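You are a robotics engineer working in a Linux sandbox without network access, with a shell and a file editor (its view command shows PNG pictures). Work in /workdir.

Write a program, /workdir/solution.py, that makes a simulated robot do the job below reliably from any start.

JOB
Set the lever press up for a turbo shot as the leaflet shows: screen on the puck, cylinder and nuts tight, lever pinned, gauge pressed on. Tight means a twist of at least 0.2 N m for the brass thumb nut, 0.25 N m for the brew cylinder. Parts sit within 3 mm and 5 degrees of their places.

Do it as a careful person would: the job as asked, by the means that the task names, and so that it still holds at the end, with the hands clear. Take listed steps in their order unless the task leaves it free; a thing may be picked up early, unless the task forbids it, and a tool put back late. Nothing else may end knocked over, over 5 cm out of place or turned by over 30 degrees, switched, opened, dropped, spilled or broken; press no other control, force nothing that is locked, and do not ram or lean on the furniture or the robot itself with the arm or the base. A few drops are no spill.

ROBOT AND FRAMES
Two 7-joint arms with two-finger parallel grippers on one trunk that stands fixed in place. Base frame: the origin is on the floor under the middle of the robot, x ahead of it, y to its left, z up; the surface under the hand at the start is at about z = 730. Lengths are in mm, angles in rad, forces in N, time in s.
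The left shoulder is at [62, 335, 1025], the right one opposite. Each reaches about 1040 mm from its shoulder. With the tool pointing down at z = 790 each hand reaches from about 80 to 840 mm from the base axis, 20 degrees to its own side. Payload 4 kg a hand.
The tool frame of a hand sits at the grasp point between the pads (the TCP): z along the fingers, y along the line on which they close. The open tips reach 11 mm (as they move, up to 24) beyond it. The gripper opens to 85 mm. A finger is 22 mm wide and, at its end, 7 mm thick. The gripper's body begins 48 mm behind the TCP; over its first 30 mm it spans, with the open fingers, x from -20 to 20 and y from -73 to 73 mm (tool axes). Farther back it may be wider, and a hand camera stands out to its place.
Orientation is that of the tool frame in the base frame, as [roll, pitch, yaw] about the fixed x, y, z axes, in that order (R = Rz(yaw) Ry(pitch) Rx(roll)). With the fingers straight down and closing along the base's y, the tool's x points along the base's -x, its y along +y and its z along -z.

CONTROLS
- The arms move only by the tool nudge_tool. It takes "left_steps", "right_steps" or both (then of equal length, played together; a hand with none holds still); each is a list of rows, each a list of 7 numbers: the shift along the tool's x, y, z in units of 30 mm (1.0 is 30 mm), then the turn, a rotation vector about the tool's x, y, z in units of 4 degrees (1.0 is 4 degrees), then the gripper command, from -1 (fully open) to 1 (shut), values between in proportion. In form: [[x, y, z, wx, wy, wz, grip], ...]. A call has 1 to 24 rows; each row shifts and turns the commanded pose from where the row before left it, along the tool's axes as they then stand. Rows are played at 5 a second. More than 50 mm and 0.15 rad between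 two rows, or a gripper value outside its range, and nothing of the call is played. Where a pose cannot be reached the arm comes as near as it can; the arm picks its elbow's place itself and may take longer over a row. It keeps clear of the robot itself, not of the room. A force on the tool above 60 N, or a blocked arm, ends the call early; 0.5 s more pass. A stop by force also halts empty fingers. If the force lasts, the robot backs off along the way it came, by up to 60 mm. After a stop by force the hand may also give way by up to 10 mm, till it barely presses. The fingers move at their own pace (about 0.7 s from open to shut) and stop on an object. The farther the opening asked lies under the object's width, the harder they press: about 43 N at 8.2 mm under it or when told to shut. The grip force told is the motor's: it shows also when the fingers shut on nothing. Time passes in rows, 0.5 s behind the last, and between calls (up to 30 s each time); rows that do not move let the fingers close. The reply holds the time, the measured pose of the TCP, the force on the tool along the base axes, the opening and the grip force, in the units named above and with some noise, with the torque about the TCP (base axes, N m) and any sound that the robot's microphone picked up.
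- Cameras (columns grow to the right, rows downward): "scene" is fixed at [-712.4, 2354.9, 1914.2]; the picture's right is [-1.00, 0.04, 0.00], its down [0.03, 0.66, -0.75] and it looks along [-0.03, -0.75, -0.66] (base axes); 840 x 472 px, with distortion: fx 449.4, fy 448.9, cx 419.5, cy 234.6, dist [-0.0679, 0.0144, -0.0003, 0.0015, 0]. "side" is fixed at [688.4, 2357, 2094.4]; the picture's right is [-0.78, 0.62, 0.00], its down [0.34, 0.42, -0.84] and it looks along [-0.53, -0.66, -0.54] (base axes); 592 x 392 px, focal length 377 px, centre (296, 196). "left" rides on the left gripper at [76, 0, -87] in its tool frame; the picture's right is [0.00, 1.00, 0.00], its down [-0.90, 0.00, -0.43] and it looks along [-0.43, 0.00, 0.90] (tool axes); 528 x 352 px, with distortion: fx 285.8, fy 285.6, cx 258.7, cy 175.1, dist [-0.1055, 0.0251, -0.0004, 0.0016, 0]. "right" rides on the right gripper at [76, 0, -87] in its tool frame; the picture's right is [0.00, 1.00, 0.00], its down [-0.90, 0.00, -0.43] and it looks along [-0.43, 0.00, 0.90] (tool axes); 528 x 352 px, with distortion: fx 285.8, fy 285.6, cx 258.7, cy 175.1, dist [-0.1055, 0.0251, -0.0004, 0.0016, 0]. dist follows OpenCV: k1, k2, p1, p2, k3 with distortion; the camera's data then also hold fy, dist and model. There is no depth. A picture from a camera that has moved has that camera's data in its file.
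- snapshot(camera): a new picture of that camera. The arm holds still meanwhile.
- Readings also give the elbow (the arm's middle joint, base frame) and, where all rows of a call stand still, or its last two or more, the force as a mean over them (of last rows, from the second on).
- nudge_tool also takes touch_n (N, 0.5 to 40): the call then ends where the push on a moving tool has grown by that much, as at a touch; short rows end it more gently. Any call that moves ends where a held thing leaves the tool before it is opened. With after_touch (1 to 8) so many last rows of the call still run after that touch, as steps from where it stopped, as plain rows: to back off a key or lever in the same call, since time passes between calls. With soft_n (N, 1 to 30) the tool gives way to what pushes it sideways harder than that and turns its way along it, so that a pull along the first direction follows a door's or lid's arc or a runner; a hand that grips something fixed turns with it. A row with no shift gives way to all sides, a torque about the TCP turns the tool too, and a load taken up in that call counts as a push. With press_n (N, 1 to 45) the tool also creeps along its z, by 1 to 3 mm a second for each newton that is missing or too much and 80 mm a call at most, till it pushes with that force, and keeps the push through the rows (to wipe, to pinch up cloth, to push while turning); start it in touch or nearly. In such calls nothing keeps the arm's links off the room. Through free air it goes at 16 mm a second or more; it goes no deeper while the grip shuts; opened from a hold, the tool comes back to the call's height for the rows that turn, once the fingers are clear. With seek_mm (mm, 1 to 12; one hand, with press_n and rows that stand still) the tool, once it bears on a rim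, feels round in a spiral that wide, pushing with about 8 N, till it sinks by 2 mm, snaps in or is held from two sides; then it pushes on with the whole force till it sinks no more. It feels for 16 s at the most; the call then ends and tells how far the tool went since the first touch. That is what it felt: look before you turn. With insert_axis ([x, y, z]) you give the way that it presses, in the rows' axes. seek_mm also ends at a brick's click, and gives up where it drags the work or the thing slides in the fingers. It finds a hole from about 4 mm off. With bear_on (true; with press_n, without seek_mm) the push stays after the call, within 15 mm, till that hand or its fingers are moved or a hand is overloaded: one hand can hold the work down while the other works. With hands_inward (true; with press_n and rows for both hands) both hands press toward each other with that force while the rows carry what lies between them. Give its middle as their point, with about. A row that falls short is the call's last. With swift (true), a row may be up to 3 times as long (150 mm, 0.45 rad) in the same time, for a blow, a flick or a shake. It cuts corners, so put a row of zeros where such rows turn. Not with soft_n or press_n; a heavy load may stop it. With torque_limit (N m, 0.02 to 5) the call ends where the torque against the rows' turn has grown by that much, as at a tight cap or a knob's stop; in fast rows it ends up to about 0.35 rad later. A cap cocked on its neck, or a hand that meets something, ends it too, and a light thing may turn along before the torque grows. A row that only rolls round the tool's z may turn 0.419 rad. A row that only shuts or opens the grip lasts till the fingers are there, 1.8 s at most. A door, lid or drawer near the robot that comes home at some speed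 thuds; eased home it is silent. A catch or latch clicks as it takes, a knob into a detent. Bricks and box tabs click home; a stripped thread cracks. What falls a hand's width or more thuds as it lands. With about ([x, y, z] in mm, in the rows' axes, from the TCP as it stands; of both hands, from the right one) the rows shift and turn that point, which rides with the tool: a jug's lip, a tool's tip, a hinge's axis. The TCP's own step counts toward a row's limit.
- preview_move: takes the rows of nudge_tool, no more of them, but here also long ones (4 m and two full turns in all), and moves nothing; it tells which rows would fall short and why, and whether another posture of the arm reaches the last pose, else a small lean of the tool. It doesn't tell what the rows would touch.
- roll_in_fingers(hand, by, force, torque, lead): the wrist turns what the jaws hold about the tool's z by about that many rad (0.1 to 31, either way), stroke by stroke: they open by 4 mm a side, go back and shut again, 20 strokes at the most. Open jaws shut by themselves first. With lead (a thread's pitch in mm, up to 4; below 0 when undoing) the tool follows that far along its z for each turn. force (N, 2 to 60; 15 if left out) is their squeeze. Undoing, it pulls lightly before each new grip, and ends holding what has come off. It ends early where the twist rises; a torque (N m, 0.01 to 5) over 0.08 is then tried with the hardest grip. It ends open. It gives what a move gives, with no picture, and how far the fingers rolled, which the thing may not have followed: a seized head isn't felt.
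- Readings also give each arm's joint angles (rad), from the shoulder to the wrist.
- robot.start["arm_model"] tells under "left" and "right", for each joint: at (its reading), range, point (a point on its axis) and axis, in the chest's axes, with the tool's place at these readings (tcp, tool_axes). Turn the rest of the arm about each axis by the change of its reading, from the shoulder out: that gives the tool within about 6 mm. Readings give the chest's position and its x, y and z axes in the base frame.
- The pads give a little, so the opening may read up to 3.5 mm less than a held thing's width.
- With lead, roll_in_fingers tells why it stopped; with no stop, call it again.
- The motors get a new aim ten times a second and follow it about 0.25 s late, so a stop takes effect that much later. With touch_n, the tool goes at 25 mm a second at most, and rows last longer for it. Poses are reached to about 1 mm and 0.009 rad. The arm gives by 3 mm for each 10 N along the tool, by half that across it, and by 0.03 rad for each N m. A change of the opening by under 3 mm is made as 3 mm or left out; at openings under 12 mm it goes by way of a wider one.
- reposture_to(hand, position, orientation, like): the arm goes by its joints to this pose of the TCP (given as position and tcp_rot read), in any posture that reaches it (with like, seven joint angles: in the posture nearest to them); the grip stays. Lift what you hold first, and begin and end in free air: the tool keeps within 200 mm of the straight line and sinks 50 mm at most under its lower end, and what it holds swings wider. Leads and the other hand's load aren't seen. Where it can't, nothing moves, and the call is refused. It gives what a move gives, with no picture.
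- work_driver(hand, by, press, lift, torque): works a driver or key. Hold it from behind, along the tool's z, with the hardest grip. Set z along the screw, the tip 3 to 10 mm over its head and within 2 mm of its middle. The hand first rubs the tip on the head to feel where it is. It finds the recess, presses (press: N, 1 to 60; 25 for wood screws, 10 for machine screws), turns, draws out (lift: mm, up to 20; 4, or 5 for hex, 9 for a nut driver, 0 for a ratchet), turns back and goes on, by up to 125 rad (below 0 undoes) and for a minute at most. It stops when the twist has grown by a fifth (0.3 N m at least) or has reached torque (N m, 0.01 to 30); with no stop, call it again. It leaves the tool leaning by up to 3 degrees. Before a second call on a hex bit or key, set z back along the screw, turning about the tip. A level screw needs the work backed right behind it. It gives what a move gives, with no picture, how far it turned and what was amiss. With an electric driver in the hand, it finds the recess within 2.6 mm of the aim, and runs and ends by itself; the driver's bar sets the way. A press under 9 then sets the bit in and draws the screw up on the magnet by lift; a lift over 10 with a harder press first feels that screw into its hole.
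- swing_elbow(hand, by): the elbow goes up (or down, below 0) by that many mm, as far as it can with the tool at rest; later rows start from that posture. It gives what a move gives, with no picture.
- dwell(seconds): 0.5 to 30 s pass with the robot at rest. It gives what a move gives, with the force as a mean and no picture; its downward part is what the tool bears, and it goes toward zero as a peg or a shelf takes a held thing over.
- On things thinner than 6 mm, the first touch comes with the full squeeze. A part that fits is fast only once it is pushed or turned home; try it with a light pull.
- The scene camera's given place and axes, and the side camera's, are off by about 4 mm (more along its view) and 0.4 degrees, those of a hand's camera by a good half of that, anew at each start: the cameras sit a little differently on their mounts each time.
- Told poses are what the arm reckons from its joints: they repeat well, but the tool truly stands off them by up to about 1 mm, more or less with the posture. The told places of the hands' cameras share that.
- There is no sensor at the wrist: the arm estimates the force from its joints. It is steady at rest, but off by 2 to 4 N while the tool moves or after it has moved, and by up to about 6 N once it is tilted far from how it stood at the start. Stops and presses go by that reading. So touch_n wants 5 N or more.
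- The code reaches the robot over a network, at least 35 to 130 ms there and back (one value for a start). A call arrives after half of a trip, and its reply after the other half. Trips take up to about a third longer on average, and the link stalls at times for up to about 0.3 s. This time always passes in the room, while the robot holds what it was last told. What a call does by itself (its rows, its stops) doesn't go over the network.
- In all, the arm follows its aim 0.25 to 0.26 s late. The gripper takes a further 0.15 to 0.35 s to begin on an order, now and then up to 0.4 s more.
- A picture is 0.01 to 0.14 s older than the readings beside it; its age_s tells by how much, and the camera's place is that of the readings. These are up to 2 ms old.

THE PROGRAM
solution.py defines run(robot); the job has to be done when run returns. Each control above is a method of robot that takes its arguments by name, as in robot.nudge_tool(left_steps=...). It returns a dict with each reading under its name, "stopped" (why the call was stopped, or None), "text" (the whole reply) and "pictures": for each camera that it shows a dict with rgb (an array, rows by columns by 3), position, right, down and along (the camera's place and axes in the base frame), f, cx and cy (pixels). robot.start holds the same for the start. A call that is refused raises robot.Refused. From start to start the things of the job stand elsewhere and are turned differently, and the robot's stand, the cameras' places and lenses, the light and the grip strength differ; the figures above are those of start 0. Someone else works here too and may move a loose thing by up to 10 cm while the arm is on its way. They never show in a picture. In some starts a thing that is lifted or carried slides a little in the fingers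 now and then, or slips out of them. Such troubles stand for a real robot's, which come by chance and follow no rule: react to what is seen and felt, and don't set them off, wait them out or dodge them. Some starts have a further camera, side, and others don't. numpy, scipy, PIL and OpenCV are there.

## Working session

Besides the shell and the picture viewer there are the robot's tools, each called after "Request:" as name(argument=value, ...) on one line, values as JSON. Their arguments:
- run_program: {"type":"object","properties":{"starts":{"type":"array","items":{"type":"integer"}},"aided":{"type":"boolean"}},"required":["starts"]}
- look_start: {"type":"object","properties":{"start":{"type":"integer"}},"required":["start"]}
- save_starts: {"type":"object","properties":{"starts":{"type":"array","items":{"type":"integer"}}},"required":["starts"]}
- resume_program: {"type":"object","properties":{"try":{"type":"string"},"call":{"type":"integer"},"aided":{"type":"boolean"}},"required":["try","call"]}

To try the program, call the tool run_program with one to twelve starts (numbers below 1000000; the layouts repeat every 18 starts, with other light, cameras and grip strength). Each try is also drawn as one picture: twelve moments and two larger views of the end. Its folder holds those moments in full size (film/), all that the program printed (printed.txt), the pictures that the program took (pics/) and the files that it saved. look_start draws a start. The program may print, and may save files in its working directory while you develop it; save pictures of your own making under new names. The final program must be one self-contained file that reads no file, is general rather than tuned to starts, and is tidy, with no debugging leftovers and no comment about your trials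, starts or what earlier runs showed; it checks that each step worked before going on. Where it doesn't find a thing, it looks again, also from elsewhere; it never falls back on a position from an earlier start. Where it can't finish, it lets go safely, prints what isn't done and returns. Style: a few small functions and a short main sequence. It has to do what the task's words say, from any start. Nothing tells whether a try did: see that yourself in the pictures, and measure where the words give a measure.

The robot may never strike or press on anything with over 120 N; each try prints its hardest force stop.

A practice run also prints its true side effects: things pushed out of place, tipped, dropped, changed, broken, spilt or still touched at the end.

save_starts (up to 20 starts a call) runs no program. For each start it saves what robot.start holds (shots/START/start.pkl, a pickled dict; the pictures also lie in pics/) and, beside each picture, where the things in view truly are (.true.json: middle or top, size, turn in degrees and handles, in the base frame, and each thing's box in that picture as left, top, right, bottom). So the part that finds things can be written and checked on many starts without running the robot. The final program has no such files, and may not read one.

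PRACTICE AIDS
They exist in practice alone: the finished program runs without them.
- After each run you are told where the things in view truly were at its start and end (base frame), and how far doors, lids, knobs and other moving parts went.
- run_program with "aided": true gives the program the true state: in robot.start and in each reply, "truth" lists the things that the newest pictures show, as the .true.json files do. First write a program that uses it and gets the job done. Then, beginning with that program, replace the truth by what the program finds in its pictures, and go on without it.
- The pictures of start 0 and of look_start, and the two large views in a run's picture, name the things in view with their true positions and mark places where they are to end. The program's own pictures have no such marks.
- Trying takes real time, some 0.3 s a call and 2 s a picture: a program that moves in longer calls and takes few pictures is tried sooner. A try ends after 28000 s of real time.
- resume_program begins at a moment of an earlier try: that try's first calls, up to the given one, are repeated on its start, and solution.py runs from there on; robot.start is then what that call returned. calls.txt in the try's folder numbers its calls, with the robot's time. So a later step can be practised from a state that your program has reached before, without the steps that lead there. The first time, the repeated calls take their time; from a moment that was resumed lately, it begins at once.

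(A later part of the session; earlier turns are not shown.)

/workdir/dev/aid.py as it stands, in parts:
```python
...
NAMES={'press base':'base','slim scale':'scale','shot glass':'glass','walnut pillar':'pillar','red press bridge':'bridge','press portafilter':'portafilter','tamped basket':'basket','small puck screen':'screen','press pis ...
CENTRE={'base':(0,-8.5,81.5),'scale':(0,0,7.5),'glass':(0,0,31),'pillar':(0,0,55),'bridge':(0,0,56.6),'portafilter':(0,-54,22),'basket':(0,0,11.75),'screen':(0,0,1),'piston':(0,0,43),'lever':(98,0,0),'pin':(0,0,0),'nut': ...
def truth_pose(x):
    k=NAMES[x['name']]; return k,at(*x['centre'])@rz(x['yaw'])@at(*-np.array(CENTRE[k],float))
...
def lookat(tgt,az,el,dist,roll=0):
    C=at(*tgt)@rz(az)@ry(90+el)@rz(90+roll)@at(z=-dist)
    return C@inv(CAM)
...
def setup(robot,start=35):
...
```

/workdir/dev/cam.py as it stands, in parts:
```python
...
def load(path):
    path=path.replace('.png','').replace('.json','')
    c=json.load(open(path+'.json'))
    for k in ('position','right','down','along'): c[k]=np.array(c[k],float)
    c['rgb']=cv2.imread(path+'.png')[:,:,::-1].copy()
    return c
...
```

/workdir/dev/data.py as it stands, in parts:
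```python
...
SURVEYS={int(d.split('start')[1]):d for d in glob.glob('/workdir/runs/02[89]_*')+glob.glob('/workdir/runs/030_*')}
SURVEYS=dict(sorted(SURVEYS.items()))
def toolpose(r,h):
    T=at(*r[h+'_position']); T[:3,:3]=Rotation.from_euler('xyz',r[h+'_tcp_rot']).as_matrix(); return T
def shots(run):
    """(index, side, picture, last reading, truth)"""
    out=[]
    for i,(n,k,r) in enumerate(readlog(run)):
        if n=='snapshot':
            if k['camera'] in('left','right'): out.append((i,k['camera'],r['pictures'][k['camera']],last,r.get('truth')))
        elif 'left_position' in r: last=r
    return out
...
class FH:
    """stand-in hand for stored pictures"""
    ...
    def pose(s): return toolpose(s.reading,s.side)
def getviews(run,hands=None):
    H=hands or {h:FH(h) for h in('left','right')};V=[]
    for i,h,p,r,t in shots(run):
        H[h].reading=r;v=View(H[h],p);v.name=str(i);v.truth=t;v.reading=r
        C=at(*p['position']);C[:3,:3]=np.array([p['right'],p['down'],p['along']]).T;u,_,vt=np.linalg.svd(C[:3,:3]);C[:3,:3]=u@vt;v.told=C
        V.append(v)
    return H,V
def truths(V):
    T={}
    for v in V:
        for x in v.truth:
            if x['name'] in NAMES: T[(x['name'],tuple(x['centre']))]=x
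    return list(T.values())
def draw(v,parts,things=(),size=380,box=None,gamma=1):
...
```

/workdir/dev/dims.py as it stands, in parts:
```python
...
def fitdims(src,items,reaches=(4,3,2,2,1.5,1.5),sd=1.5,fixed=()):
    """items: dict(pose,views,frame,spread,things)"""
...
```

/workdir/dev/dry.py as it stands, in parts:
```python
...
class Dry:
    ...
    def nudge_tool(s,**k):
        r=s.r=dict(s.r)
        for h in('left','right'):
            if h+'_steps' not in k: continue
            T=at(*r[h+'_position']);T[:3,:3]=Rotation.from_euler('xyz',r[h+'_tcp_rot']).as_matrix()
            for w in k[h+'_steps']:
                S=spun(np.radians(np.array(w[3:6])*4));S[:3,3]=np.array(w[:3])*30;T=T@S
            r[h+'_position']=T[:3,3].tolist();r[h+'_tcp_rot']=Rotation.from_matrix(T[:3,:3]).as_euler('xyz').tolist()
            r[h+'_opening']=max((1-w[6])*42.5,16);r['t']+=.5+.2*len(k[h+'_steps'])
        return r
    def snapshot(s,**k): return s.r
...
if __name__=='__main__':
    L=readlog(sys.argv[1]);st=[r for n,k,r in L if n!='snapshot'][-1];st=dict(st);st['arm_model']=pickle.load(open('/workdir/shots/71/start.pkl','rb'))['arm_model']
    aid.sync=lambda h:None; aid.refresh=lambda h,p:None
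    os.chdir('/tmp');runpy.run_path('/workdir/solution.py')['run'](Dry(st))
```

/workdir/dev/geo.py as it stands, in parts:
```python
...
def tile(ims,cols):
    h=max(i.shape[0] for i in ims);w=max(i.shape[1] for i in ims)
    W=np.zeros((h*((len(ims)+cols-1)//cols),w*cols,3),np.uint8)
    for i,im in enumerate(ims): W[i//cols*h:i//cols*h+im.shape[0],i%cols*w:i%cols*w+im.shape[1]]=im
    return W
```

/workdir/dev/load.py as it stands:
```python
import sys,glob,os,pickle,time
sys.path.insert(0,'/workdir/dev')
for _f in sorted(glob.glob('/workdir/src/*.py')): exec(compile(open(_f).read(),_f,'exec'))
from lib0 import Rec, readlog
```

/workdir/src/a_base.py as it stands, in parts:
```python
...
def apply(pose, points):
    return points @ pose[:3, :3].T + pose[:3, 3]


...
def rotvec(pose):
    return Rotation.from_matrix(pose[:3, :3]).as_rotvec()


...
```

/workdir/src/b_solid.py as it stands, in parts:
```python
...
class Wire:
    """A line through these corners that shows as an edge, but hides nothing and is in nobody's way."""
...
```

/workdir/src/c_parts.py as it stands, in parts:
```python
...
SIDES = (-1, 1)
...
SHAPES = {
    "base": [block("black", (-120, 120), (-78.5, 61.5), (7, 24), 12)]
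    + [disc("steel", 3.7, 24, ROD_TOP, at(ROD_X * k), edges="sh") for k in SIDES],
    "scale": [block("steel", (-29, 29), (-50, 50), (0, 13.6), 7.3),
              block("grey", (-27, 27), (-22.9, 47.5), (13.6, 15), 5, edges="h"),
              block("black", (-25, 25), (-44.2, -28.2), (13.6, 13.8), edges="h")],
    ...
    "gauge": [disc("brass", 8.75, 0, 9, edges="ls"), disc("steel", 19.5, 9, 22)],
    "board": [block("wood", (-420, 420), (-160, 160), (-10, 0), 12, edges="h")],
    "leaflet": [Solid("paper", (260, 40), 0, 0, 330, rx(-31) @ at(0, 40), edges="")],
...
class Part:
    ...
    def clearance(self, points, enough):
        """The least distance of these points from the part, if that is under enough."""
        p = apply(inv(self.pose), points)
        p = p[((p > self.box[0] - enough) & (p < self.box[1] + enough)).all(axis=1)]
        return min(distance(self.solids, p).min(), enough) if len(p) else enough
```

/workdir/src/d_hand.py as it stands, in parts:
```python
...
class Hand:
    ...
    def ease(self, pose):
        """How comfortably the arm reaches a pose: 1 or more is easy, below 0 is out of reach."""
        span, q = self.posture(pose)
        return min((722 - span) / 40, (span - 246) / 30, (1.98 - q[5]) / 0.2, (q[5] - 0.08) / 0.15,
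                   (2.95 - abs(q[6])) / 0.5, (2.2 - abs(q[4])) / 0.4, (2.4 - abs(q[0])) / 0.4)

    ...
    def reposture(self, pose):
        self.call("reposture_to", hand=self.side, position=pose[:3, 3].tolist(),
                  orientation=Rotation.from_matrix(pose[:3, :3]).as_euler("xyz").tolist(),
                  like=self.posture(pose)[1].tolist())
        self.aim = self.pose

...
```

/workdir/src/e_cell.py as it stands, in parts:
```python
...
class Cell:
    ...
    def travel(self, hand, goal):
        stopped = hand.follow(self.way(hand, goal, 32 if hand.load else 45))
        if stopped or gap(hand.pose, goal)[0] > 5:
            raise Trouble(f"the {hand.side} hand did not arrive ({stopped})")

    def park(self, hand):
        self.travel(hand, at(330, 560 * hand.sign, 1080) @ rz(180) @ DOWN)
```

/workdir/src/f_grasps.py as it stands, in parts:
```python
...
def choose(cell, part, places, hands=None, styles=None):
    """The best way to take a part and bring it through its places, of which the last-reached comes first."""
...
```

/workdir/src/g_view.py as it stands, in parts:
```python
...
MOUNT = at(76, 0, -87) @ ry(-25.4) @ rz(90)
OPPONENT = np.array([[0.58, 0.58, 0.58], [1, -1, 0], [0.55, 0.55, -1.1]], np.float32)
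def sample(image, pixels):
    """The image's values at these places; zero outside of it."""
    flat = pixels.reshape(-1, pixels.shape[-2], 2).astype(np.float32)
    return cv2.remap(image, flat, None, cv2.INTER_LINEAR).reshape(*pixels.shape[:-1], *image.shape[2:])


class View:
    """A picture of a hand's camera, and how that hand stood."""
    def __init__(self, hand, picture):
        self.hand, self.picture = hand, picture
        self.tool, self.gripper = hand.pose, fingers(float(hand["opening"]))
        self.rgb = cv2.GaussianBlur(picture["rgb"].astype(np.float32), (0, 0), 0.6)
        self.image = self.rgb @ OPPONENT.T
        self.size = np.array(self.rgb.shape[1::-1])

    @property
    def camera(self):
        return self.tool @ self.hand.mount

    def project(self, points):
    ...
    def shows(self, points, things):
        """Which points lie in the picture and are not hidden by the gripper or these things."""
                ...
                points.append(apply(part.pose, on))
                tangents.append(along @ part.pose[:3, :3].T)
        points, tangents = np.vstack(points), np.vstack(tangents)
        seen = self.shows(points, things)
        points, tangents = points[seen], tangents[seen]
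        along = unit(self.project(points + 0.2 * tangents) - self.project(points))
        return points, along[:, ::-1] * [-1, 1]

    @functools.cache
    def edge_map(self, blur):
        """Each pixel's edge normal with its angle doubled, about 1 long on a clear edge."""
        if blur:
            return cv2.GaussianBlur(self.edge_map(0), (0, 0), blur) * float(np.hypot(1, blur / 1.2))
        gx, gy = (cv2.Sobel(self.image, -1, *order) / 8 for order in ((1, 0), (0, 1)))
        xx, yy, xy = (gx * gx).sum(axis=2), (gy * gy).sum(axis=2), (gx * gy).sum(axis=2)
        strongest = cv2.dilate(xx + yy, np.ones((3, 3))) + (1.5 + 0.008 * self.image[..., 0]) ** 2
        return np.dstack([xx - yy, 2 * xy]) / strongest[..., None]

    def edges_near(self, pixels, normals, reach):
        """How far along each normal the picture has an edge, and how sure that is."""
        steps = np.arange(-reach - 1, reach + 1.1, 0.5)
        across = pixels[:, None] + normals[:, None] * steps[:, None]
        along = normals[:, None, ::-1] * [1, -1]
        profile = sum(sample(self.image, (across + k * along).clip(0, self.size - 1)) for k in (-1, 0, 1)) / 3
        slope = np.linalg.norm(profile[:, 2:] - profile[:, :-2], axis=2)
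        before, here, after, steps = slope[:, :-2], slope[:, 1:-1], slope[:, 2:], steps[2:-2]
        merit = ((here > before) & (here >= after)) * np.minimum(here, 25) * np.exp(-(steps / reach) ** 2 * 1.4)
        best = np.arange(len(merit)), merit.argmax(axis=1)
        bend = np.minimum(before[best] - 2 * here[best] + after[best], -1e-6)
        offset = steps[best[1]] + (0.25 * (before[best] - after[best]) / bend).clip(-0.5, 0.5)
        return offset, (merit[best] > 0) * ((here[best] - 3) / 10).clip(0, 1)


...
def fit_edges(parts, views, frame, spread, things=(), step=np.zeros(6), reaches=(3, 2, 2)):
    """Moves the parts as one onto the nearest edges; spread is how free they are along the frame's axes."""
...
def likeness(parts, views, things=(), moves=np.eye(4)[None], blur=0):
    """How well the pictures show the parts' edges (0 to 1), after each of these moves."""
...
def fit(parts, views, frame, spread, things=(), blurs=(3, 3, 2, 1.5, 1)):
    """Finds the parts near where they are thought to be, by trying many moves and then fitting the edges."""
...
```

```bash
cd /workdir; python3 - <<'E'
s=open('src/c_parts.py').read()
s=s.replace('''    "board":''','''    "pads": [Wire((11, 42 * k, 9.9), (-8.4, 42 * k, 9.9), (-8.4, 42 * k, -24)) for k in SIDES]
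    + [Wire((11, 45 * k, 9.9), (11, 45 * k, -24.9), (11, 50.2 * k, -24.9), (11, 50.2 * k, 9.9), (11, 42 * k, 9.9))
       for k in SIDES],
    "board":''')
open('src/c_parts.py','w').write(s)
s=open('dev/data.py').read()
s+='''
def calibrate(H,V):
    import copy
    for h in H:
        vs=[copy.copy(v) for v in V if v.hand.side==h]
        if not vs: continue
        H[h].mount=MOUNT
        for v in vs: v.tool=np.eye(4);v.gripper=[]
        p=Part('pads',np.eye(4));fit([p],vs,MOUNT,[1.2,1.2,2.6,.13,.13,.13]);H[h].mount=inv(p.pose)@MOUNT
'''
open('dev/data.py','w').write(s)
E
cat > /tmp/t.py <<'E'
import sys; sys.path.insert(0,'/workdir/dev')
from dims import *
R={'raw':[],'A':[],'B':[]}
for s,d in list(SURVEYS.items())[:12]:
    H,V=getviews(d);T=[x for x in truths(V) if NAMES[x['name']] in('base','scale','bridge','cylinder') and x['tilt']==0]
    for mode in R:
        if mode=='A': calibrate(H,V)
        if mode=='B':
            for h in H:
                vs=[v for v in V if v.hand.side==h];D=[inv(v.tool)@v.told for v in vs];M=np.eye(4);M[:3,3]=np.mean([d[:3,3] for d in D],0);M[:3,:3]=Rotation.from_matrix([d[:3,:3] for d in D]).mean().as_matrix()
                for v in vs: v.tool=v.told@inv(M)
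        for x in T:
            k,P=truth_pose(x);p=Part(k,P);st=fit_edges([p],V,P,[3,3,3,.01,.01,2]);R[mode].append([*(p.pose[:3,3]-P[:3,3]),likeness([p],V)[0]])
for m in R: a=np.array(R[m]);print(m,a.mean(0),a.std(0),a[:,3].mean().round(4))
E
time python3 /tmp/t.py | tail -8
```

```text
raw [ 1.11  0.08 -0.48  0.51] [1.08 1.16 2.25 0.08] 0.5117
A [ 1.85  0.24 -0.13  0.57] [0.59 0.68 0.89 0.05] 0.5745
B [ 1.91  0.21 -0.33  0.58] [0.58 0.66 0.94 0.05] 0.577
real	0m15.532s
user	0m14.364s
sys	0m1.145s
```

```bash
cd /workdir; cat > /tmp/t.py <<'E'
import sys; sys.path.insert(0,'/workdir/dev')
from dims import *
D=[]
for s,d in SURVEYS.items():
    H,V=getviews(d)
    for v in V: M=inv(v.tool)@v.told;D.append([*M[:3,3],*np.degrees(rotvec(inv(MOUNT)@M))])
D=np.array(D);print(D.mean(0),D.std(0))
D=[]
for s in range(18):
    st=pickle.load(open(f'shots/{s}/start.pkl','rb'))
    for h in('left','right'):
        p=st['pictures'][h];C=at(*p['position']);C[:3,:3]=np.array([p['right'],p['down'],p['along']]).T;M=inv(toolpose(st,h))@C;D.append([*M[:3,3],*np.degrees(rotvec(inv(MOUNT)@M))])
D=np.array(D);print(D.mean(0),D.std(0))
E
time python3 /tmp/t.py | tail -8
```

```text
[ 75.44   0.03 -86.63  -0.09  -0.01  -0.  ] [0.52 0.51 0.58 0.08 0.06 0.07]
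[ 75.85  -0.06 -86.52  -0.08   0.03   0.01] [0.37 0.38 0.56 0.06 0.06 0.06]
real	0m0.789s
user	0m0.872s
sys	0m0.067s
```

```bash
cd /workdir; sed -i 's/^MOUNT = .*/MOUNT = at(75.6, 0, -86.6) @ ry(-25.48) @ rz(90)/' src/g_view.py; cat > /tmp/t.py <<'E'
import sys; sys.path.insert(0,'/workdir/dev')
from dims import *
src='''[Wire((10.0, 42.0*k, 10.3), (-9.9, 42.0*k, 10.3), (-9.9, 42.0*k, -24)) for k in SIDES]
+ [Wire((10.0, 45.0*k, 10.3), (10.0, 45.0*k, -24.5), (10.0, 50.2*k, -24.5), (10.0, 50.2*k, 10.3), (10.0, 42.0*k, 10.3)) for k in SIDES]'''
SHAPES['pads']=eval('('+src+')')
items=[];SP=[1.2,1.2,2.6,.13,.13,.13];ALL={}
for s,d in SURVEYS.items():
    H,V=getviews(d)
    for h in H:
        vs=[v for v in V if v.hand.side==h]
        for v in vs: v.tool=np.eye(4);v.gripper=[]
        p=Part('pads',np.eye(4));x=fit([p],vs,MOUNT,SP)
        items.append(dict(pose=np.eye(4),x0=x,views=vs,frame=MOUNT,spread=SP))
sol=fitdims(src,items,reaches=(3,3,2,2,2,2),sd=3.,fixed=('42.0',))
X=np.array([it['x'] for it in items]);print(X.std(0),X.mean(0));SHAPES['pads']=sol
R={}
for s,d in list(SURVEYS.items()):
    H,V=getviews(d);T=[x for x in truths(V) if NAMES[x['name']] in('base','scale','bridge','cylinder','screen','basket','pillar') and x['tilt']==0];calibrate(H,V)
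    for x in T:
        k,P=truth_pose(x);p=Part(k,P);st=fit_edges([p],V,P,[3,3,3,.01,.01,2]);R.setdefault(k,[]).append([*(p.pose[:3,3]-P[:3,3]),likeness([p],V)[0]])
for m in R: a=np.array(R[m]);print(m,np.median(a,0),a.std(0))
E
time python3 /tmp/t.py | tail -9
```

```text
med 0.103 10.0->10.08(0.3) 10.3->10.43(0.4) 9.9->9.22(0.3) 45.0->45.00(0.0) 24.5->24.25(0.4) 50.2->50.23(0.0)
[0.99 1.49 2.73 0.04 0.05 0.08] [-0.13 -0.   -0.   -0.01 -0.02  0.01]
base [ 1.08  0.28 -1.24  0.63] [0.47 0.69 0.58 0.04]
scale [1.03 0.13 0.02 0.6 ] [0.46 0.6  0.62 0.04]
pillar [ 0.91  0.09 -0.89  0.69] [0.7  0.61 0.71 0.08]
bridge [ 0.63  0.16 -1.38  0.55] [0.6  0.73 0.35 0.03]
basket [ 1.09  0.3  -1.    0.68] [0.69 0.47 0.69 0.05]
screen [ 0.92  0.46 -1.1   0.65] [0.79 0.55 0.68 0.05]
cylinder [ 1.09  0.39 -1.5   0.54] [0.6  0.64 0.77 0.05]
real	0m22.201s
user	0m18.614s
sys	0m3.541s
```

```bash
cd /workdir; python3 - <<'E'
s=open('src/c_parts.py').read()
a=s.index('    "pads"');b=s.index('    "board"')
s=s[:a]+'''    "pads": [Wire((10.1, 42 * k, 10.4), (-9.2, 42 * k, 10.4), (-9.2, 42 * k, -24)) for k in SIDES]
    + [Wire(*((10.1, y * k, z) for y, z in ((45, 10.4), (45, -24.3), (50.2, -24.3), (50.2, 10.4), (42, 10.4))))
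       for k in SIDES],
'''+s[b:]
open('src/c_parts.py','w').write(s)
E
for d in runs/0{04,05,06,07,09,10,11,12,13,14,15,16,17,18,19,20,21,22,23,24,25,26,27}_*; do echo -n "$d: $(ls $d/pics 2>/dev/null| grep -c -E '(left|right).png') $(ls $d/log.pkl 2>/dev/null | wc -l);  "; done; cat > /tmp/t.py <<'E'
import sys; sys.path.insert(0,'/workdir/dev')
from dims import *
H,V=getviews(SURVEYS[71]);calibrate(H,V)
def ortho(v,T,xs,ys,z,sc):
    X,Y=np.meshgrid(np.arange(*xs,1/sc),np.arange(ys[1],ys[0],-1/sc));P=apply(T,np.dstack([X,Y,0*X+z]));uv=v.project(P)
    ok=v.shows(P.reshape(-1,3),[]).reshape(X.shape);return sample(v.picture['rgb'][:,:,::-1].copy(),uv),ok,np.linalg.norm(P-v.camera[:3,3],axis=2)
out=[]
for s in (3,9,17*0+14):
    H,V=getviews(SURVEYS[s]);calibrate(H,V);x=[x for x in truths(V) if 'board' in x['name']][0];print(x);T=truth_pose(x)[1];T[2,3]=740
    O=[ortho(v,T,(-470,470),(-190,190),8,1.4) for v in V];D=np.array([np.where(o[1],o[2],1e9) for o in O]).argmin(0);im=np.choose(D[...,None],[o[0] for o in O]);out.append(im)
cv2.imwrite('v/a.png',tile(out,1))
E
python3 /tmp/t.py
```

```text
runs/004_start2: 28 0;  runs/005_start2: 2 1;  runs/006_start2: 9 1;  runs/007_start2: 45 1;  runs/009_start35: 18 1;  runs/010_start35: 9 1;  runs/011_start35: 6 1;  runs/012_start35: 14 1;  runs/013_start35: 5 1;  runs/014_start71: 16 1;  runs/015_start71: 2 1;  runs/016_start71: 5 1;  runs/017_start71: 3 1;  runs/018_start71: 3 1;  runs/019_start71: 9 1;  runs/020_start71: 3 1;  runs/021_start71: 3 1;  runs/022_start71: 9 1;  runs/023_start71: 8 1;  runs/024_start71: 1 1;  runs/025_start71: 14 1;  runs/026_start71: 8 1;  runs/027_start71: 13 1;  {'name': 'press parts board', 'centre': [450.0, -79.0, 746.0], 'size': [840.0, 320.0, 32.0], 'yaw': -91.0, 'tilt': 0, 'foot_top_z':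 [730.0, 762.0]}Traceback (most recent call last):
  File "/tmp/t.py", line 9, in <module>
    H,V=getviews(SURVEYS[s]);calibrate(H,V);x=[x for x in truths(V) if 'board' in x['name']][0];print(x);T=truth_pose(x)[1];T[2,3]=740
                                              ~~~~~~~~~~~~~~~~~~~~~~~~~~~~~~~~~~~~~~~~~~~~~~^^^
IndexError: list index out of range
```

View /workdir/v/a.png

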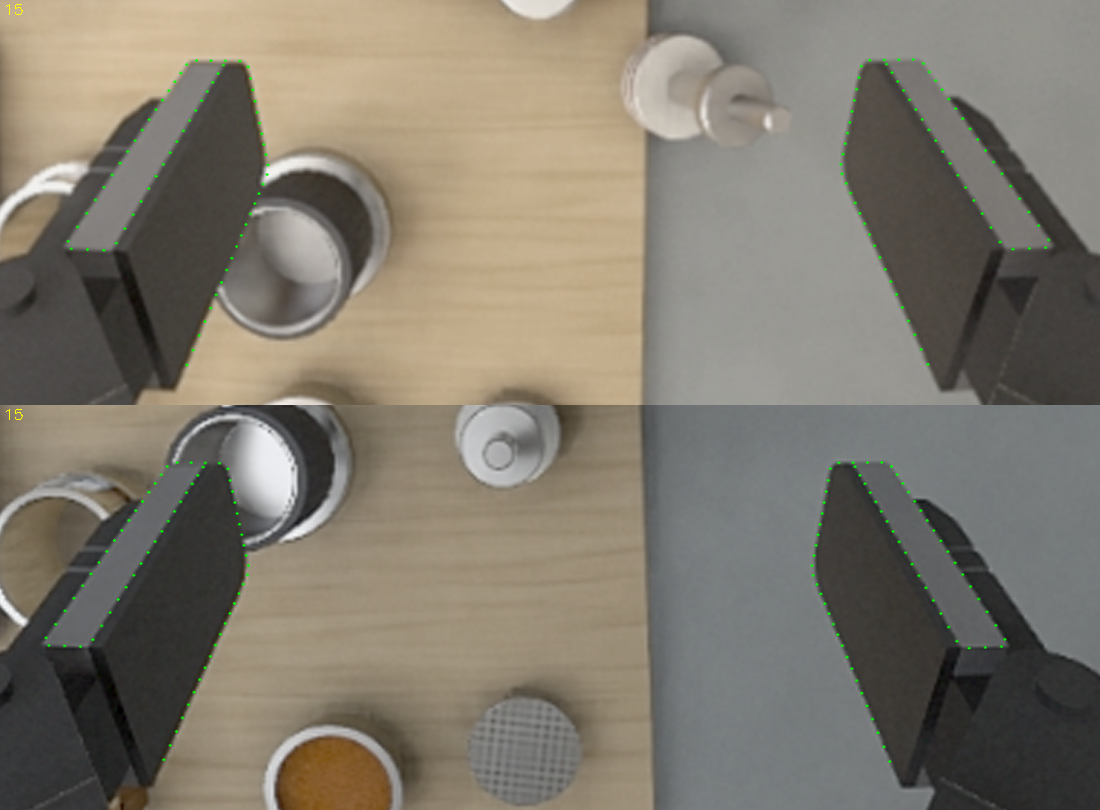

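```bash
cd /workdir; cat >> dev/data.py <<'E'
def alltruth(s,V=()):
    T={}
    for f in glob.glob(f'/workdir/shots/{s}/pics/*.true.json'):
        for x in json.load(open(f))['things']: T[(x['name'],tuple(x['centre']))]=x
    for v in V:
        for x in v.truth or []:
            if not any(k[0]==x['name'] and np.abs(np.array(k[1])-x['centre']).max()<4 for k in T): T[(x['name'],tuple(x['centre']))]=x
    return list(T.values())
def ortho(v,T,xs,ys,z,sc):
    X,Y=np.meshgrid(np.arange(*xs,1/sc),np.arange(ys[1],ys[0],-1/sc));P=apply(T,np.dstack([X,Y,0*X+z]));uv=v.project(P)
    ok=v.shows(P.reshape(-1,3),[]).reshape(X.shape);return sample(v.picture['rgb'][:,:,::-1].copy(),uv),ok,np.linalg.norm(P-v.camera[:3,3],axis=2)
E
cat > /tmp/t.py <<'E'
import sys; sys.path.insert(0,'/workdir/dev')
from dims import *
out=[]
for s in (3,9,14):
    H,V=getviews(SURVEYS[s]);calibrate(H,V);x=[x for x in alltruth(s,V) if 'board' in x['name']][0];T=truth_pose(x)[1];T[2,3]=740
    O=[ortho(v,T,(-470,470),(-180,180),8,1.4) for v in V];D=np.array([np.where(o[1],o[2],1e9) for o in O]).argmin(0);im=np.choose(D[...,None],[o[0] for o in O]);out.append(im)
cv2.imwrite('v/a.png',tile(out,1))
E
python3 /tmp/t.py
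```

```text
Traceback (most recent call last):
  File "/tmp/t.py", line 5, in <module>
    H,V=getviews(SURVEYS[s]);calibrate(H,V);x=[x for x in alltruth(s,V) if 'board' in x['name']][0];T=truth_pose(x)[1];T[2,3]=740
                                              ~~~~~~~~~~~~~~~~~~~~~~~~~~~~~~~~~~~~~~~~~~~~~~~~~~^^^
IndexError: list index out of range
```

View /workdir/v/a.png

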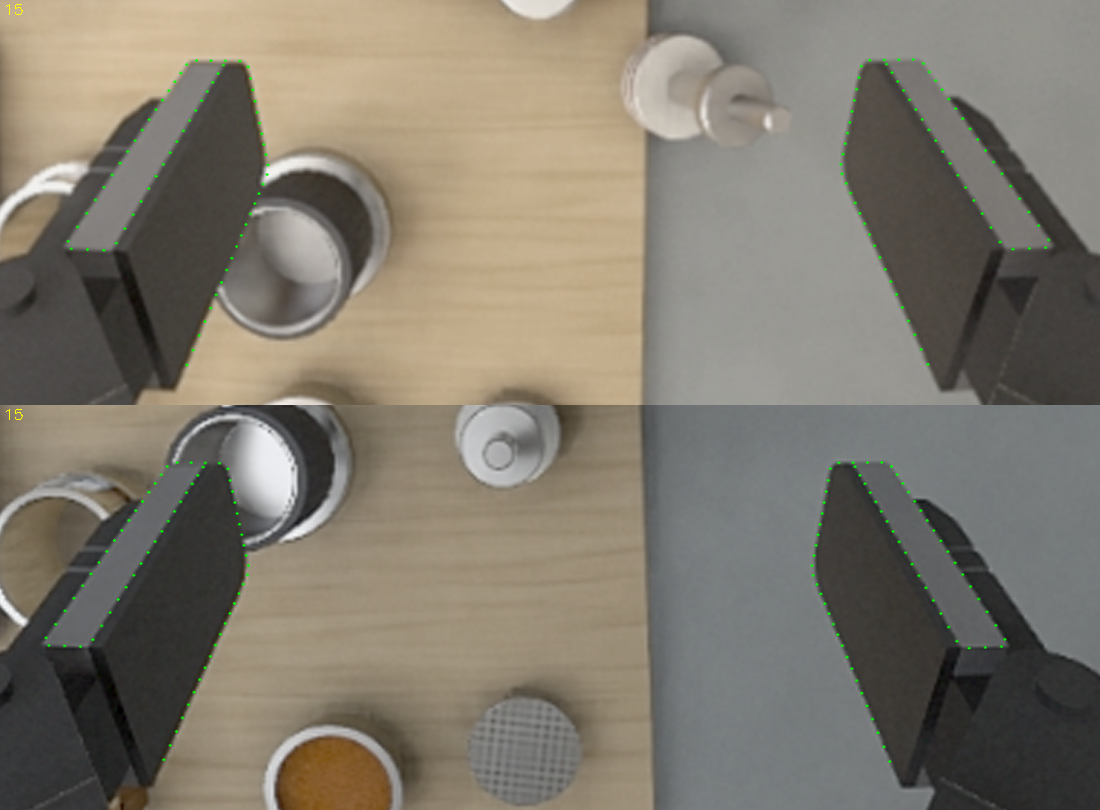

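```bash
cd /workdir; cat > /tmp/t.py <<'E'
import sys; sys.path.insert(0,'/workdir/dev')
from dims import *
out=[]
for s in SURVEYS:
    H,V=getviews(SURVEYS[s]);A=alltruth(s,V);b=[x for x in A if 'board' in x['name']];print(s,len(A),[(x['centre'],x['yaw'],x['size']) for x in b],[x['name'] for x in A if x['name'] not in NAMES])
    if b and s in (3,4,8,13,14,16) and len(out)<3:
        calibrate(H,V);T=truth_pose(b[0])[1];T[2,3]=740
        O=[ortho(v,T,(-470,470),(-180,180),8,1.4) for v in V];D=np.array([np.where(o[1],o[2],1e9) for o in O]).argmin(0);im=np.choose(D[...,None],[o[0] for o in O]);out.append(im)
cv2.imwrite('v/a.png',tile(out,1))
E
python3 /tmp/t.py
```

```text
0 16 [] []
1 16 [] []
2 18 [([438.0, -53.0, 746.0], -88.0, [840.0, 320.0, 32.0])] ['red towel']
3 17 [([450.0, -79.0, 746.0], -91.0, [840.0, 320.0, 32.0])] []
4 19 [([397.0, 3.0, 746.0], -90.0, [840.0, 320.0, 32.0])] ['red towel', 'cream tray']
5 18 [([492.0, -53.0, 746.0], -89.0, [840.0, 320.0, 32.0])] ['red towel']
6 17 [] ['red towel']
7 16 [] []
8 17 [] ['press leaflet']
9 16 [] []
10 18 [([450.0, 36.0, 746.0], -89.0, [840.0, 320.0, 32.0])] ['red towel']
11 18 [([450.0, 5.0, 746.0], -90.0, [840.0, 320.0, 32.0])] ['red towel']
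12 17 [] ['red towel']
13 16 [] []
14 16 [] []
15 18 [([450.0, -45.0, 746.0], -90.0, [840.0, 320.0, 32.0])] ['red towel']
16 16 [] []
71 16 [] []
```

View /workdir/v/a.png

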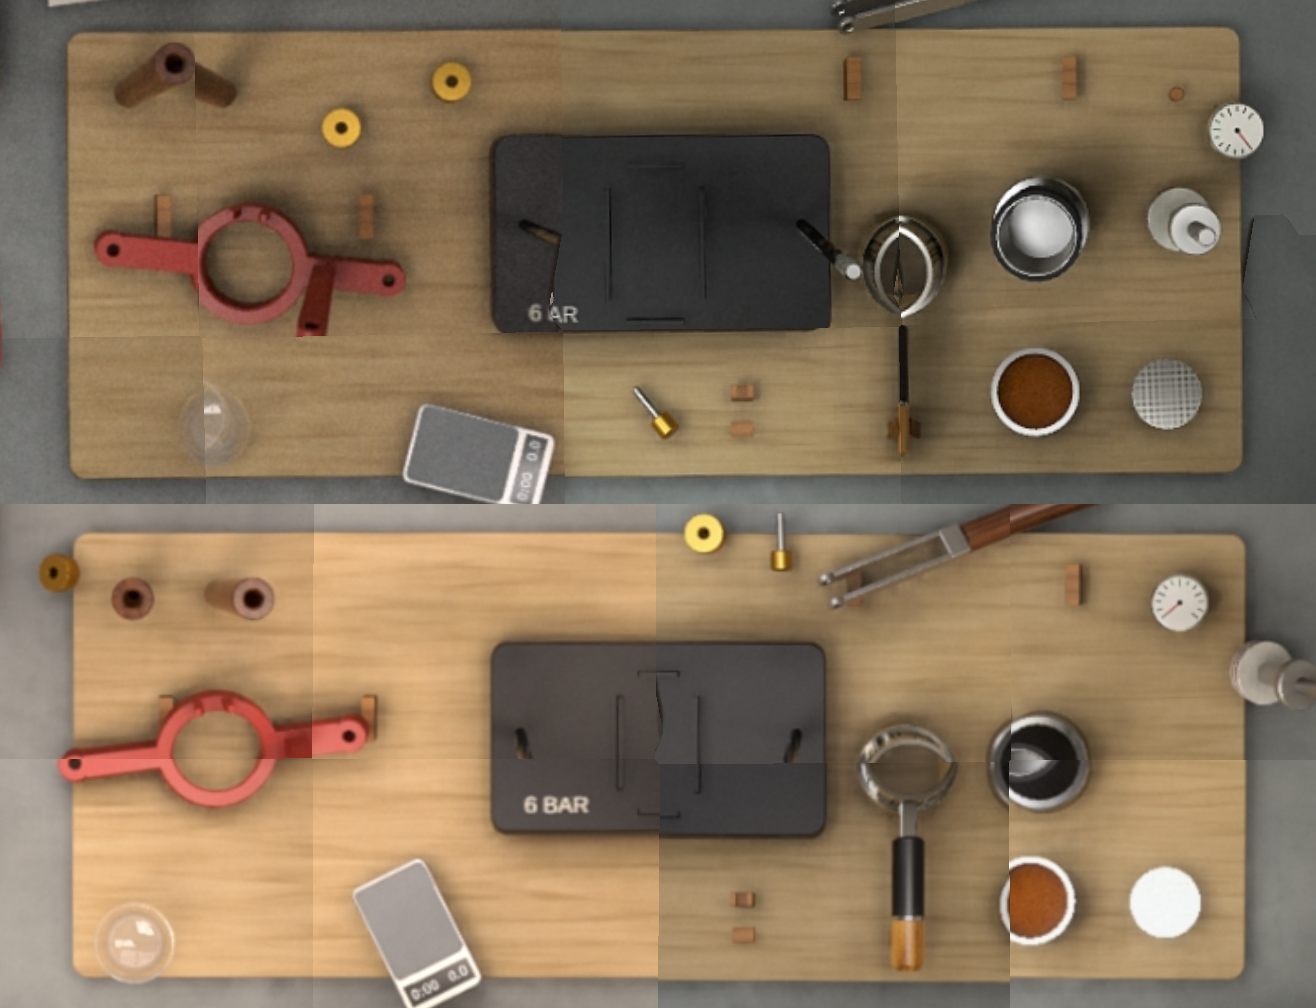

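```bash
cd /workdir; cat > dev/close.py <<'E'
"""close-ups of the parts from the aided runs, grouped by unchanged true pose"""
from dims import *
def startviews(s):
    st=pickle.load(open(f'/workdir/shots/{s}/start.pkl','rb'));H={h:FH(h) for h in('left','right')};V=[]
    for h in H: H[h].reading=st;V.append(View(H[h],st['pictures'][h]))
    return H,V
def closeups(kind,far=300):
    G={}
    for s in (2,35,71):
        if s in SURVEYS: H,V=getviews(SURVEYS[s])
        else: H,V=startviews(s)
        calibrate(H,V)
        for d in sorted(glob.glob(f'/workdir/runs/0[012]*_start{s}')):
            if not os.path.exists(d+'/log.pkl') or d in SURVEYS.values(): continue
            for v in getviews(d,H)[1]:
                v.name=d[-12:].split('_')[0][-2:]+':'+v.name
                for x in v.truth or []:
                    if NAMES.get(x['name'])==kind and np.linalg.norm(v.camera[:3,3]-x['centre'])<far and (x['tilt']<3 or kind in('pin',)):
                        uv=v.project(np.array([x['centre']]))[0]
                        if 20<uv[0]<500 and 20<uv[1]<330: G.setdefault((s,tuple(x['centre']),x['yaw']),dict(x=x,views=[]))['views'].append(v)
    for g in G.values(): g['pose']=g['frame']=truth_pose(g['x'])[1];g['spread']=[2,2,2,1,1,2]
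    return list(G.values())
def sheet(kind,items,n=8,size=330,cols=4,gamma=.8,bare=False):
    L=sorted([(np.linalg.norm(v.camera[:3,3]-it['x0c']),i,j) for i,it in enumerate(items) for j,v in enumerate(it['views'])])
    L=L[:n] if len(L)<2*n else L[:2*n:2]
    return [draw(items[i]['views'][j],[Part(kind,items[i]['pose'])],size=size,gamma=gamma) for _,i,j in L]
def prep(kind,far=300):
    items=closeups(kind,far)
    for it in items:
        it['x0c']=np.array(it['x']['centre']);p=Part(kind,it['pose']);it['x0']=fit([p],it['views'],it['frame'],it['spread']);it['T']=it['pose'];it['pose']=p.pose
    return items
def refit(kind,src,items,**k):
    for it in items: it['pose']=it['T']
    SHAPES[kind]=fitdims(src,items,**k)
E
cat > /tmp/t.py <<'E'
import sys; sys.path.insert(0,'/workdir/dev')
from close import *
ims=[]
for k in ('portafilter','gauge','piston'):
    it=prep(k);print(k,[len(i['views']) for i in it]);ims+=sheet(k,it,4,size=380)
cv2.imwrite('v/a.png',tile(ims,4))
E
python3 /tmp/t.py
```

```text
portafilter [13, 8, 1, 1, 1, 1, 7, 1, 1, 1, 1, 1, 7, 28]
gauge [1, 1, 1]
piston [1, 1, 3, 27, 1, 1, 1, 1]
```

View /workdir/v/a.png

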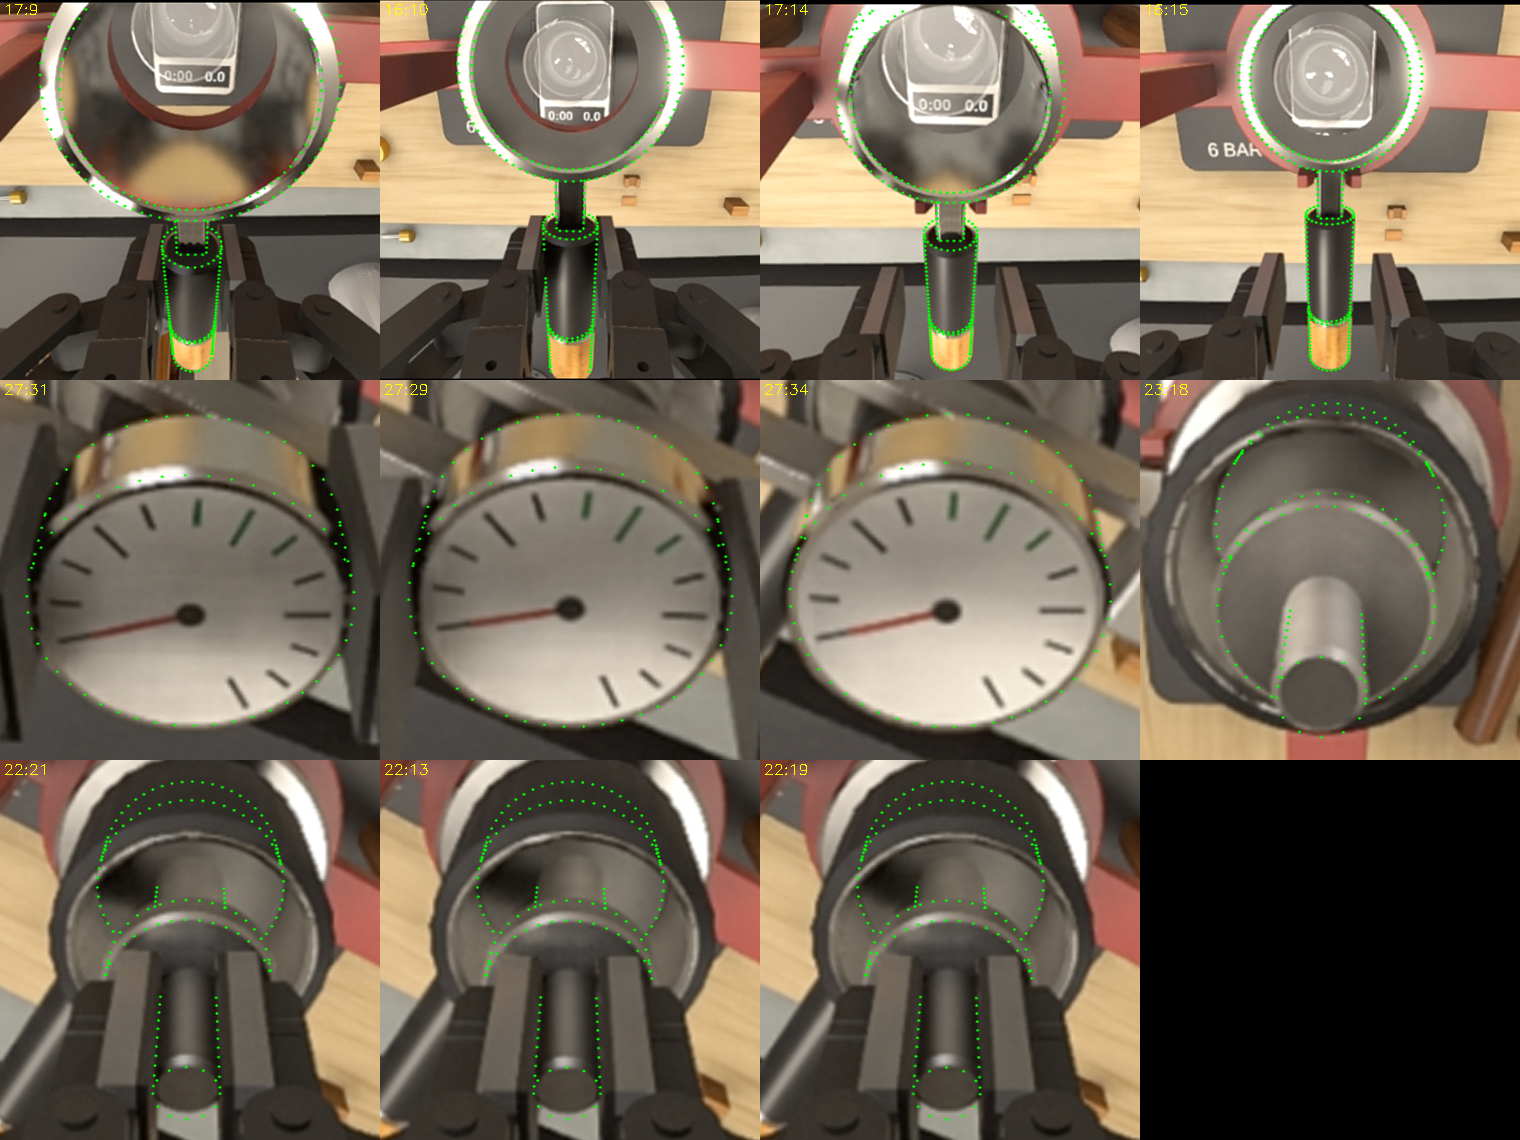

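```bash
cd /workdir; cat > /tmp/t.py <<'E'
import sys; sys.path.insert(0,'/workdir/dev')
from close import *
ims=[]
for k in ('portafilter','gauge','lever','basket','cylinder','pin','glass','nut'):
    it=[i for i in prep(k,260) if i['x']['foot_top_z'][0]<760];print(k,[(len(i['views']),i['x']['centre'],i['x']['size']) for i in it])
    L=sorted([(np.linalg.norm(v.camera[:3,3]-i['x0c'])+1.5*(v.camera[2,3]-i['x0c'][2]),a,b) for a,i in enumerate(it) for b,v in enumerate(i['views'])])[:2]
    ims+=[draw(it[a]['views'][b],[Part(k,it[a]['pose'])],size=380) for _,a,b in L]
cv2.imwrite('v/a.png',tile(ims,4))
E
python3 /tmp/t.py
```

```text
Still running in the background as job /tmp/bash_jobs.1000/8b12742db1c9 (pid 4944).
```

```bash
cat /tmp/bash_jobs.1000/8b12742db1c9/stdout /tmp/bash_jobs.1000/8b12742db1c9/stderr; top -bn1 | head -12; free -m
```

```text
top - 08:03:09 up  4:28,  0 users,  load average: 4.11, 4.08, 3.02
Tasks: 79 total, 1 running, 77 sleep, 0 d-sleep, 0 stopped, 1 zombie
%Cpu(s):  0.1 us, 92.0 sy,  0.0 ni,  0.1 id,  6.0 wa,  0.0 hi,  0.9 si,  0.9 st 
MiB Mem :   3984.7 total,   3851.4 free,    237.5 used,     39.7 buff/cache     
MiB Swap:      0.0 total,      0.0 free,      0.0 used.   3747.2 avail Mem 

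  PID USER      PR  NI    VIRT    RES    SHR S  %CPU  %MEM     TIME+ COMMAND
   51 root      20   0       0      0      0 S   6.7   0.0  19:30.97 kswapd0
  445 root      20   0   26288  18512   3488 S   1.8   0.5   6:24.05 python3.13
    1 root      10 -10   65276  13256  10124 S   0.5   0.3   0:36.83 process_a+
  358 root       0 -20       0      0      0 I   0.1   0.0   0:35.01 kworker/1+
   15 root      20   0       0      0      0 I   0.0   0.0   0:01.46 rcu_preem+
               total        used        free      shared  buff/cache   available
Mem:            3984         237        3850          13          42        3747
Swap:              0           0           0
```

```bash
cd /workdir; python3 - <<'E'
s=open('src/g_view.py').read()
s=s.replace('''        self.rgb = cv2.GaussianBlur(picture["rgb"].astype(np.float32), (0, 0), 0.6)
        self.image = self.rgb @ OPPONENT.T
        self.size = np.array(self.rgb.shape[1::-1])
''','''        self.size = np.array(picture["rgb"].shape[1::-1])

    @functools.cached_property
    def image(self):
        return cv2.GaussianBlur(self.picture["rgb"].astype(np.float32), (0, 0), 0.6) @ OPPONENT.T
''')
s=s.replace('''    @functools.cache
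    def edge_map(self, blur):
        """Each pixel's edge normal with its angle doubled, about 1 long on a clear edge."""
        if blur:
            return cv2.GaussianBlur(self.edge_map(0), (0, 0), blur) * float(np.hypot(1, blur / 1.2))
''','''    @functools.cached_property
    def edges(self):
        """Each pixel's edge normal with its angle doubled, about 1 long on a clear edge."""
''')
s=s.replace('''    def edges_near''','''    @functools.lru_cache(48)
    def edge_map(self, blur):
        return cv2.GaussianBlur(self.edges, (0, 0), blur) * float(np.hypot(1, blur / 1.2)) if blur else self.edges

    def edges_near''')
open('src/g_view.py','w').write(s)
s=open('dev/data.py').read()
s=s.replace("def shots(run):","@functools.cache\ndef shots(run):")
open('dev/data.py','w').write(s)
E
ulimit -v 3000000; time timeout 300 python3 /tmp/t.py
```

```text
portafilter [(1, [335.0, -265.0, 762.0], [68.0, 176.0, 44.0])]
gauge []
lever []
basket [(1, [290.0, -359.0, 752.0], [59.0, 59.0, 24.0])]
cylinder [(1, [390.0, -363.0, 768.0], [69.0, 69.0, 56.0])]
pin [(2, [336.0, 40.0, 748.0], [16.0, 42.0, 16.0]), (1, [226.0, 126.0, 738.0], [16.0, 42.0, 16.0]), (1, [310.0, 64.0, 748.0], [16.0, 42.0, 16.0])]
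glass [(4, [341.0, 320.0, 771.0], [54.0, 54.0, 62.0])]
nut [(1, [338.0, 114.0, 747.0], [27.0, 27.0, 14.0]), (4, [338.0, 114.0, 747.0], [27.0, 27.0, 14.0])]
real	0m15.028s
user	0m14.445s
sys	0m0.555s
```

```bash
cd /workdir; cat > solution.py <<'E'
import sys; sys.path.insert(0,'/workdir/dev')
from aid import *
def run(robot):
    robot=Rec(robot); c,P=setup(robot,71); L,R=c.hands
    c.parts.append(Part('board',at(421,-92,740)@rz(-91)))
    for h in (R,L): h.reposture(at(330,560*h.sign,1080)@rz(180)@DOWN)
    for h,names in ((L,('glass','scale','bridge','nut','base')),(R,('pin','portafilter','basket','screen','cylinder','piston','gauge','lever'))):
        for k in names:
            p=P[k];tg=apply(p.pose,np.array(CENTRE[k],float));d={'base':230,'bridge':230,'lever':210,'portafilter':190}.get(k,165)
            if k=='base': tg[2]=770
            for el,n in ((20,1),(38,2),(70,1)):
                got=[]
                for az in sorted(range(0,360,15),key=lambda a:-h.ease(lookat(tg,a,el,d))):
                    if any(abs((az-g+180)%360-180)<70 for g in got): continue
                    for roll in (180,0):
                        T=lookat(tg,az,el,d,roll)
                        if h.ease(T)<.3 or c.clearance(h,[T])<14: continue
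                        try: c.travel(h,T)
                        except Trouble as e: continue
                        robot.snapshot(camera=h.side);got.append(az);break
                    if len(got)>=n: break
                print(k,el,got)
        c.park(h)
E
ulimit -v 3000000; time timeout 500 python3 - <<'E'
import sys,runpy,os; sys.path.insert(0,'/workdir/dev')
from dry import *
st=pickle.load(open('/workdir/shots/71/start.pkl','rb'))
def rep(s,hand,position,orientation,like):
    s.r=dict(s.r);s.r[hand+'_position']=position;s.r[hand+'_tcp_rot']=orientation;return s.r
Dry.reposture_to=rep
os.chdir('/tmp');runpy.run_path('/workdir/solution.py')['run'](Dry(st))
E
```

```text
glass 20 [90]
glass 38 [210, 105]
glass 70 [240]
scale 20 [240]
scale 38 [165, 240]
scale 70 [60]
bridge 20 [255]
bridge 38 [255, 75]
bridge 70 [180]
nut 20 [75]
nut 38 [195, 90]
nut 70 [210]
base 20 [255]
base 38 [225, 0]
base 70 [90]
pin 20 [165]
pin 38 [150, 300]
pin 70 [315]
portafilter 20 [120]
portafilter 38 [135, 285]
portafilter 70 [105]
basket 20 [255]
basket 38 [180, 255]
basket 70 [300]
screen 20 [105]
screen 38 [180, 105]
screen 70 [45]
cylinder 20 [285]
cylinder 38 [120, 225]
cylinder 70 [105]
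piston 20 [240]
piston 38 [225, 105]
piston 70 [225]
gauge 20 [90]
gauge 38 [210, 135]
gauge 70 [225]
lever 20 [90]
lever 38 [270, 90]
lever 70 [150]
real	0m6.026s
user	0m5.893s
sys	0m0.237s
```

Request:
run_program(starts=[71], aided=true)

```text
start 71: the program ran to its end; ended at 306 s after 150 calls; force stops 0; side effects: none; picture: runs/031_start71/film.png
truly, at the start (base frame, mm): press base middle [413.0, -92.0, 822.0], turned -91.0 degrees; slim scale middle [276.0, -29.0, 747.0], turned -30.0 degrees; shot glass middle [335.0, 234.0, 771.0], turned -43.0 degrees; walnut pillar middle [524.0, 281.0, 795.0], turned -91.0 degrees; walnut pillar middle [523.0, 219.0, 795.0], turned -91.0 degrees; red press bridge middle [432.0, 188.0, 805.0], turned -91.0 degrees; press portafilter middle [335.0, -265.0, 762.0], turned -91.0 degrees; tamped basket middle [290.0, -359.0, 752.0], turned -91.0 degrees; small puck screen middle [288.0, -451.0, 753.0], turned -91.0 degrees; press piston middle [388.0, -459.0, 783.0], turned -91.0 degrees; press lever middle [518.0, -308.0, 759.0], turned -91.0 degrees; hinge pin middle [226.0, 126.0, 738.0], turned -179.0 degrees; brass thumb nut middle [338.0, 114.0, 747.0], turned -30.0 degrees; brass thumb nut middle [557.0, -7.0, 747.0], turned -170.0 degrees; brew cylinder middle [390.0, -363.0, 768.0], turned -91.0 degrees; pressure gauge middle [324.0, -522.0, 742.0], turned -157.0 degrees
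truly, at the end (base frame, mm): press base middle [413.0, -92.0, 822.0], turned -91.0 degrees; slim scale middle [276.0, -29.0, 747.0], turned -30.0 degrees; shot glass middle [335.0, 234.0, 771.0], turned -43.0 degrees; walnut pillar middle [524.0, 281.0, 795.0], turned -91.0 degrees; walnut pillar middle [523.0, 219.0, 795.0], turned -91.0 degrees; red press bridge middle [432.0, 188.0, 805.0], turned -91.0 degrees; press portafilter middle [335.0, -265.0, 762.0], turned -91.0 degrees; tamped basket middle [290.0, -359.0, 752.0], turned -91.0 degrees; small puck screen middle [288.0, -451.0, 753.0], turned -91.0 degrees; press piston middle [388.0, -459.0, 783.0], turned -91.0 degrees; press lever middle [518.0, -308.0, 759.0], turned -91.0 degrees; hinge pin middle [218.0, 96.0, 738.0], turned 166.0 degrees; brass thumb nut middle [338.0, 114.0, 747.0], turned -30.0 degrees; brass thumb nut middle [557.0, -7.0, 747.0], turned -170.0 degrees; brew cylinder middle [390.0, -363.0, 768.0], turned -91.0 degrees; pressure gauge middle [324.0, -522.0, 742.0], turned -157.0 degrees
glass 20 [90]
glass 38 [210, 105]
glass 70 [240]
scale 20 [240]
scale 38 [165, 240]
scale 70 [60]
bridge 20 [270]
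bridge 38 [255, 75]
bridge 70 [180]
nut 20 [75]
nut 38 [195, 90]
nut 70 [210]
base 20 [255]
base 38 [225, 0]
base 70 [90]
pin 20 [165]
pin 38 [150, 300]
pin 70 [315]
portafilter 20 [120]
portafilter 38 [135, 285]
portafilter 70 [105]
basket 20 [255]
basket 38 [180, 255]
basket 70 [300]
screen 20 [255]
screen 38 [180, 255]
screen 70 [45]
cylinder 20 [285]
cylinder 38 [120, 225]
cylinder 70 [105]
piston 20 [240]
piston 38 [225, 120]
piston 70 [225]
gauge 20 []
gauge 38 [210]
gauge 70 [225]
lever 20 [270]
lever 38 [270, 90]
lever 70 [150]
```

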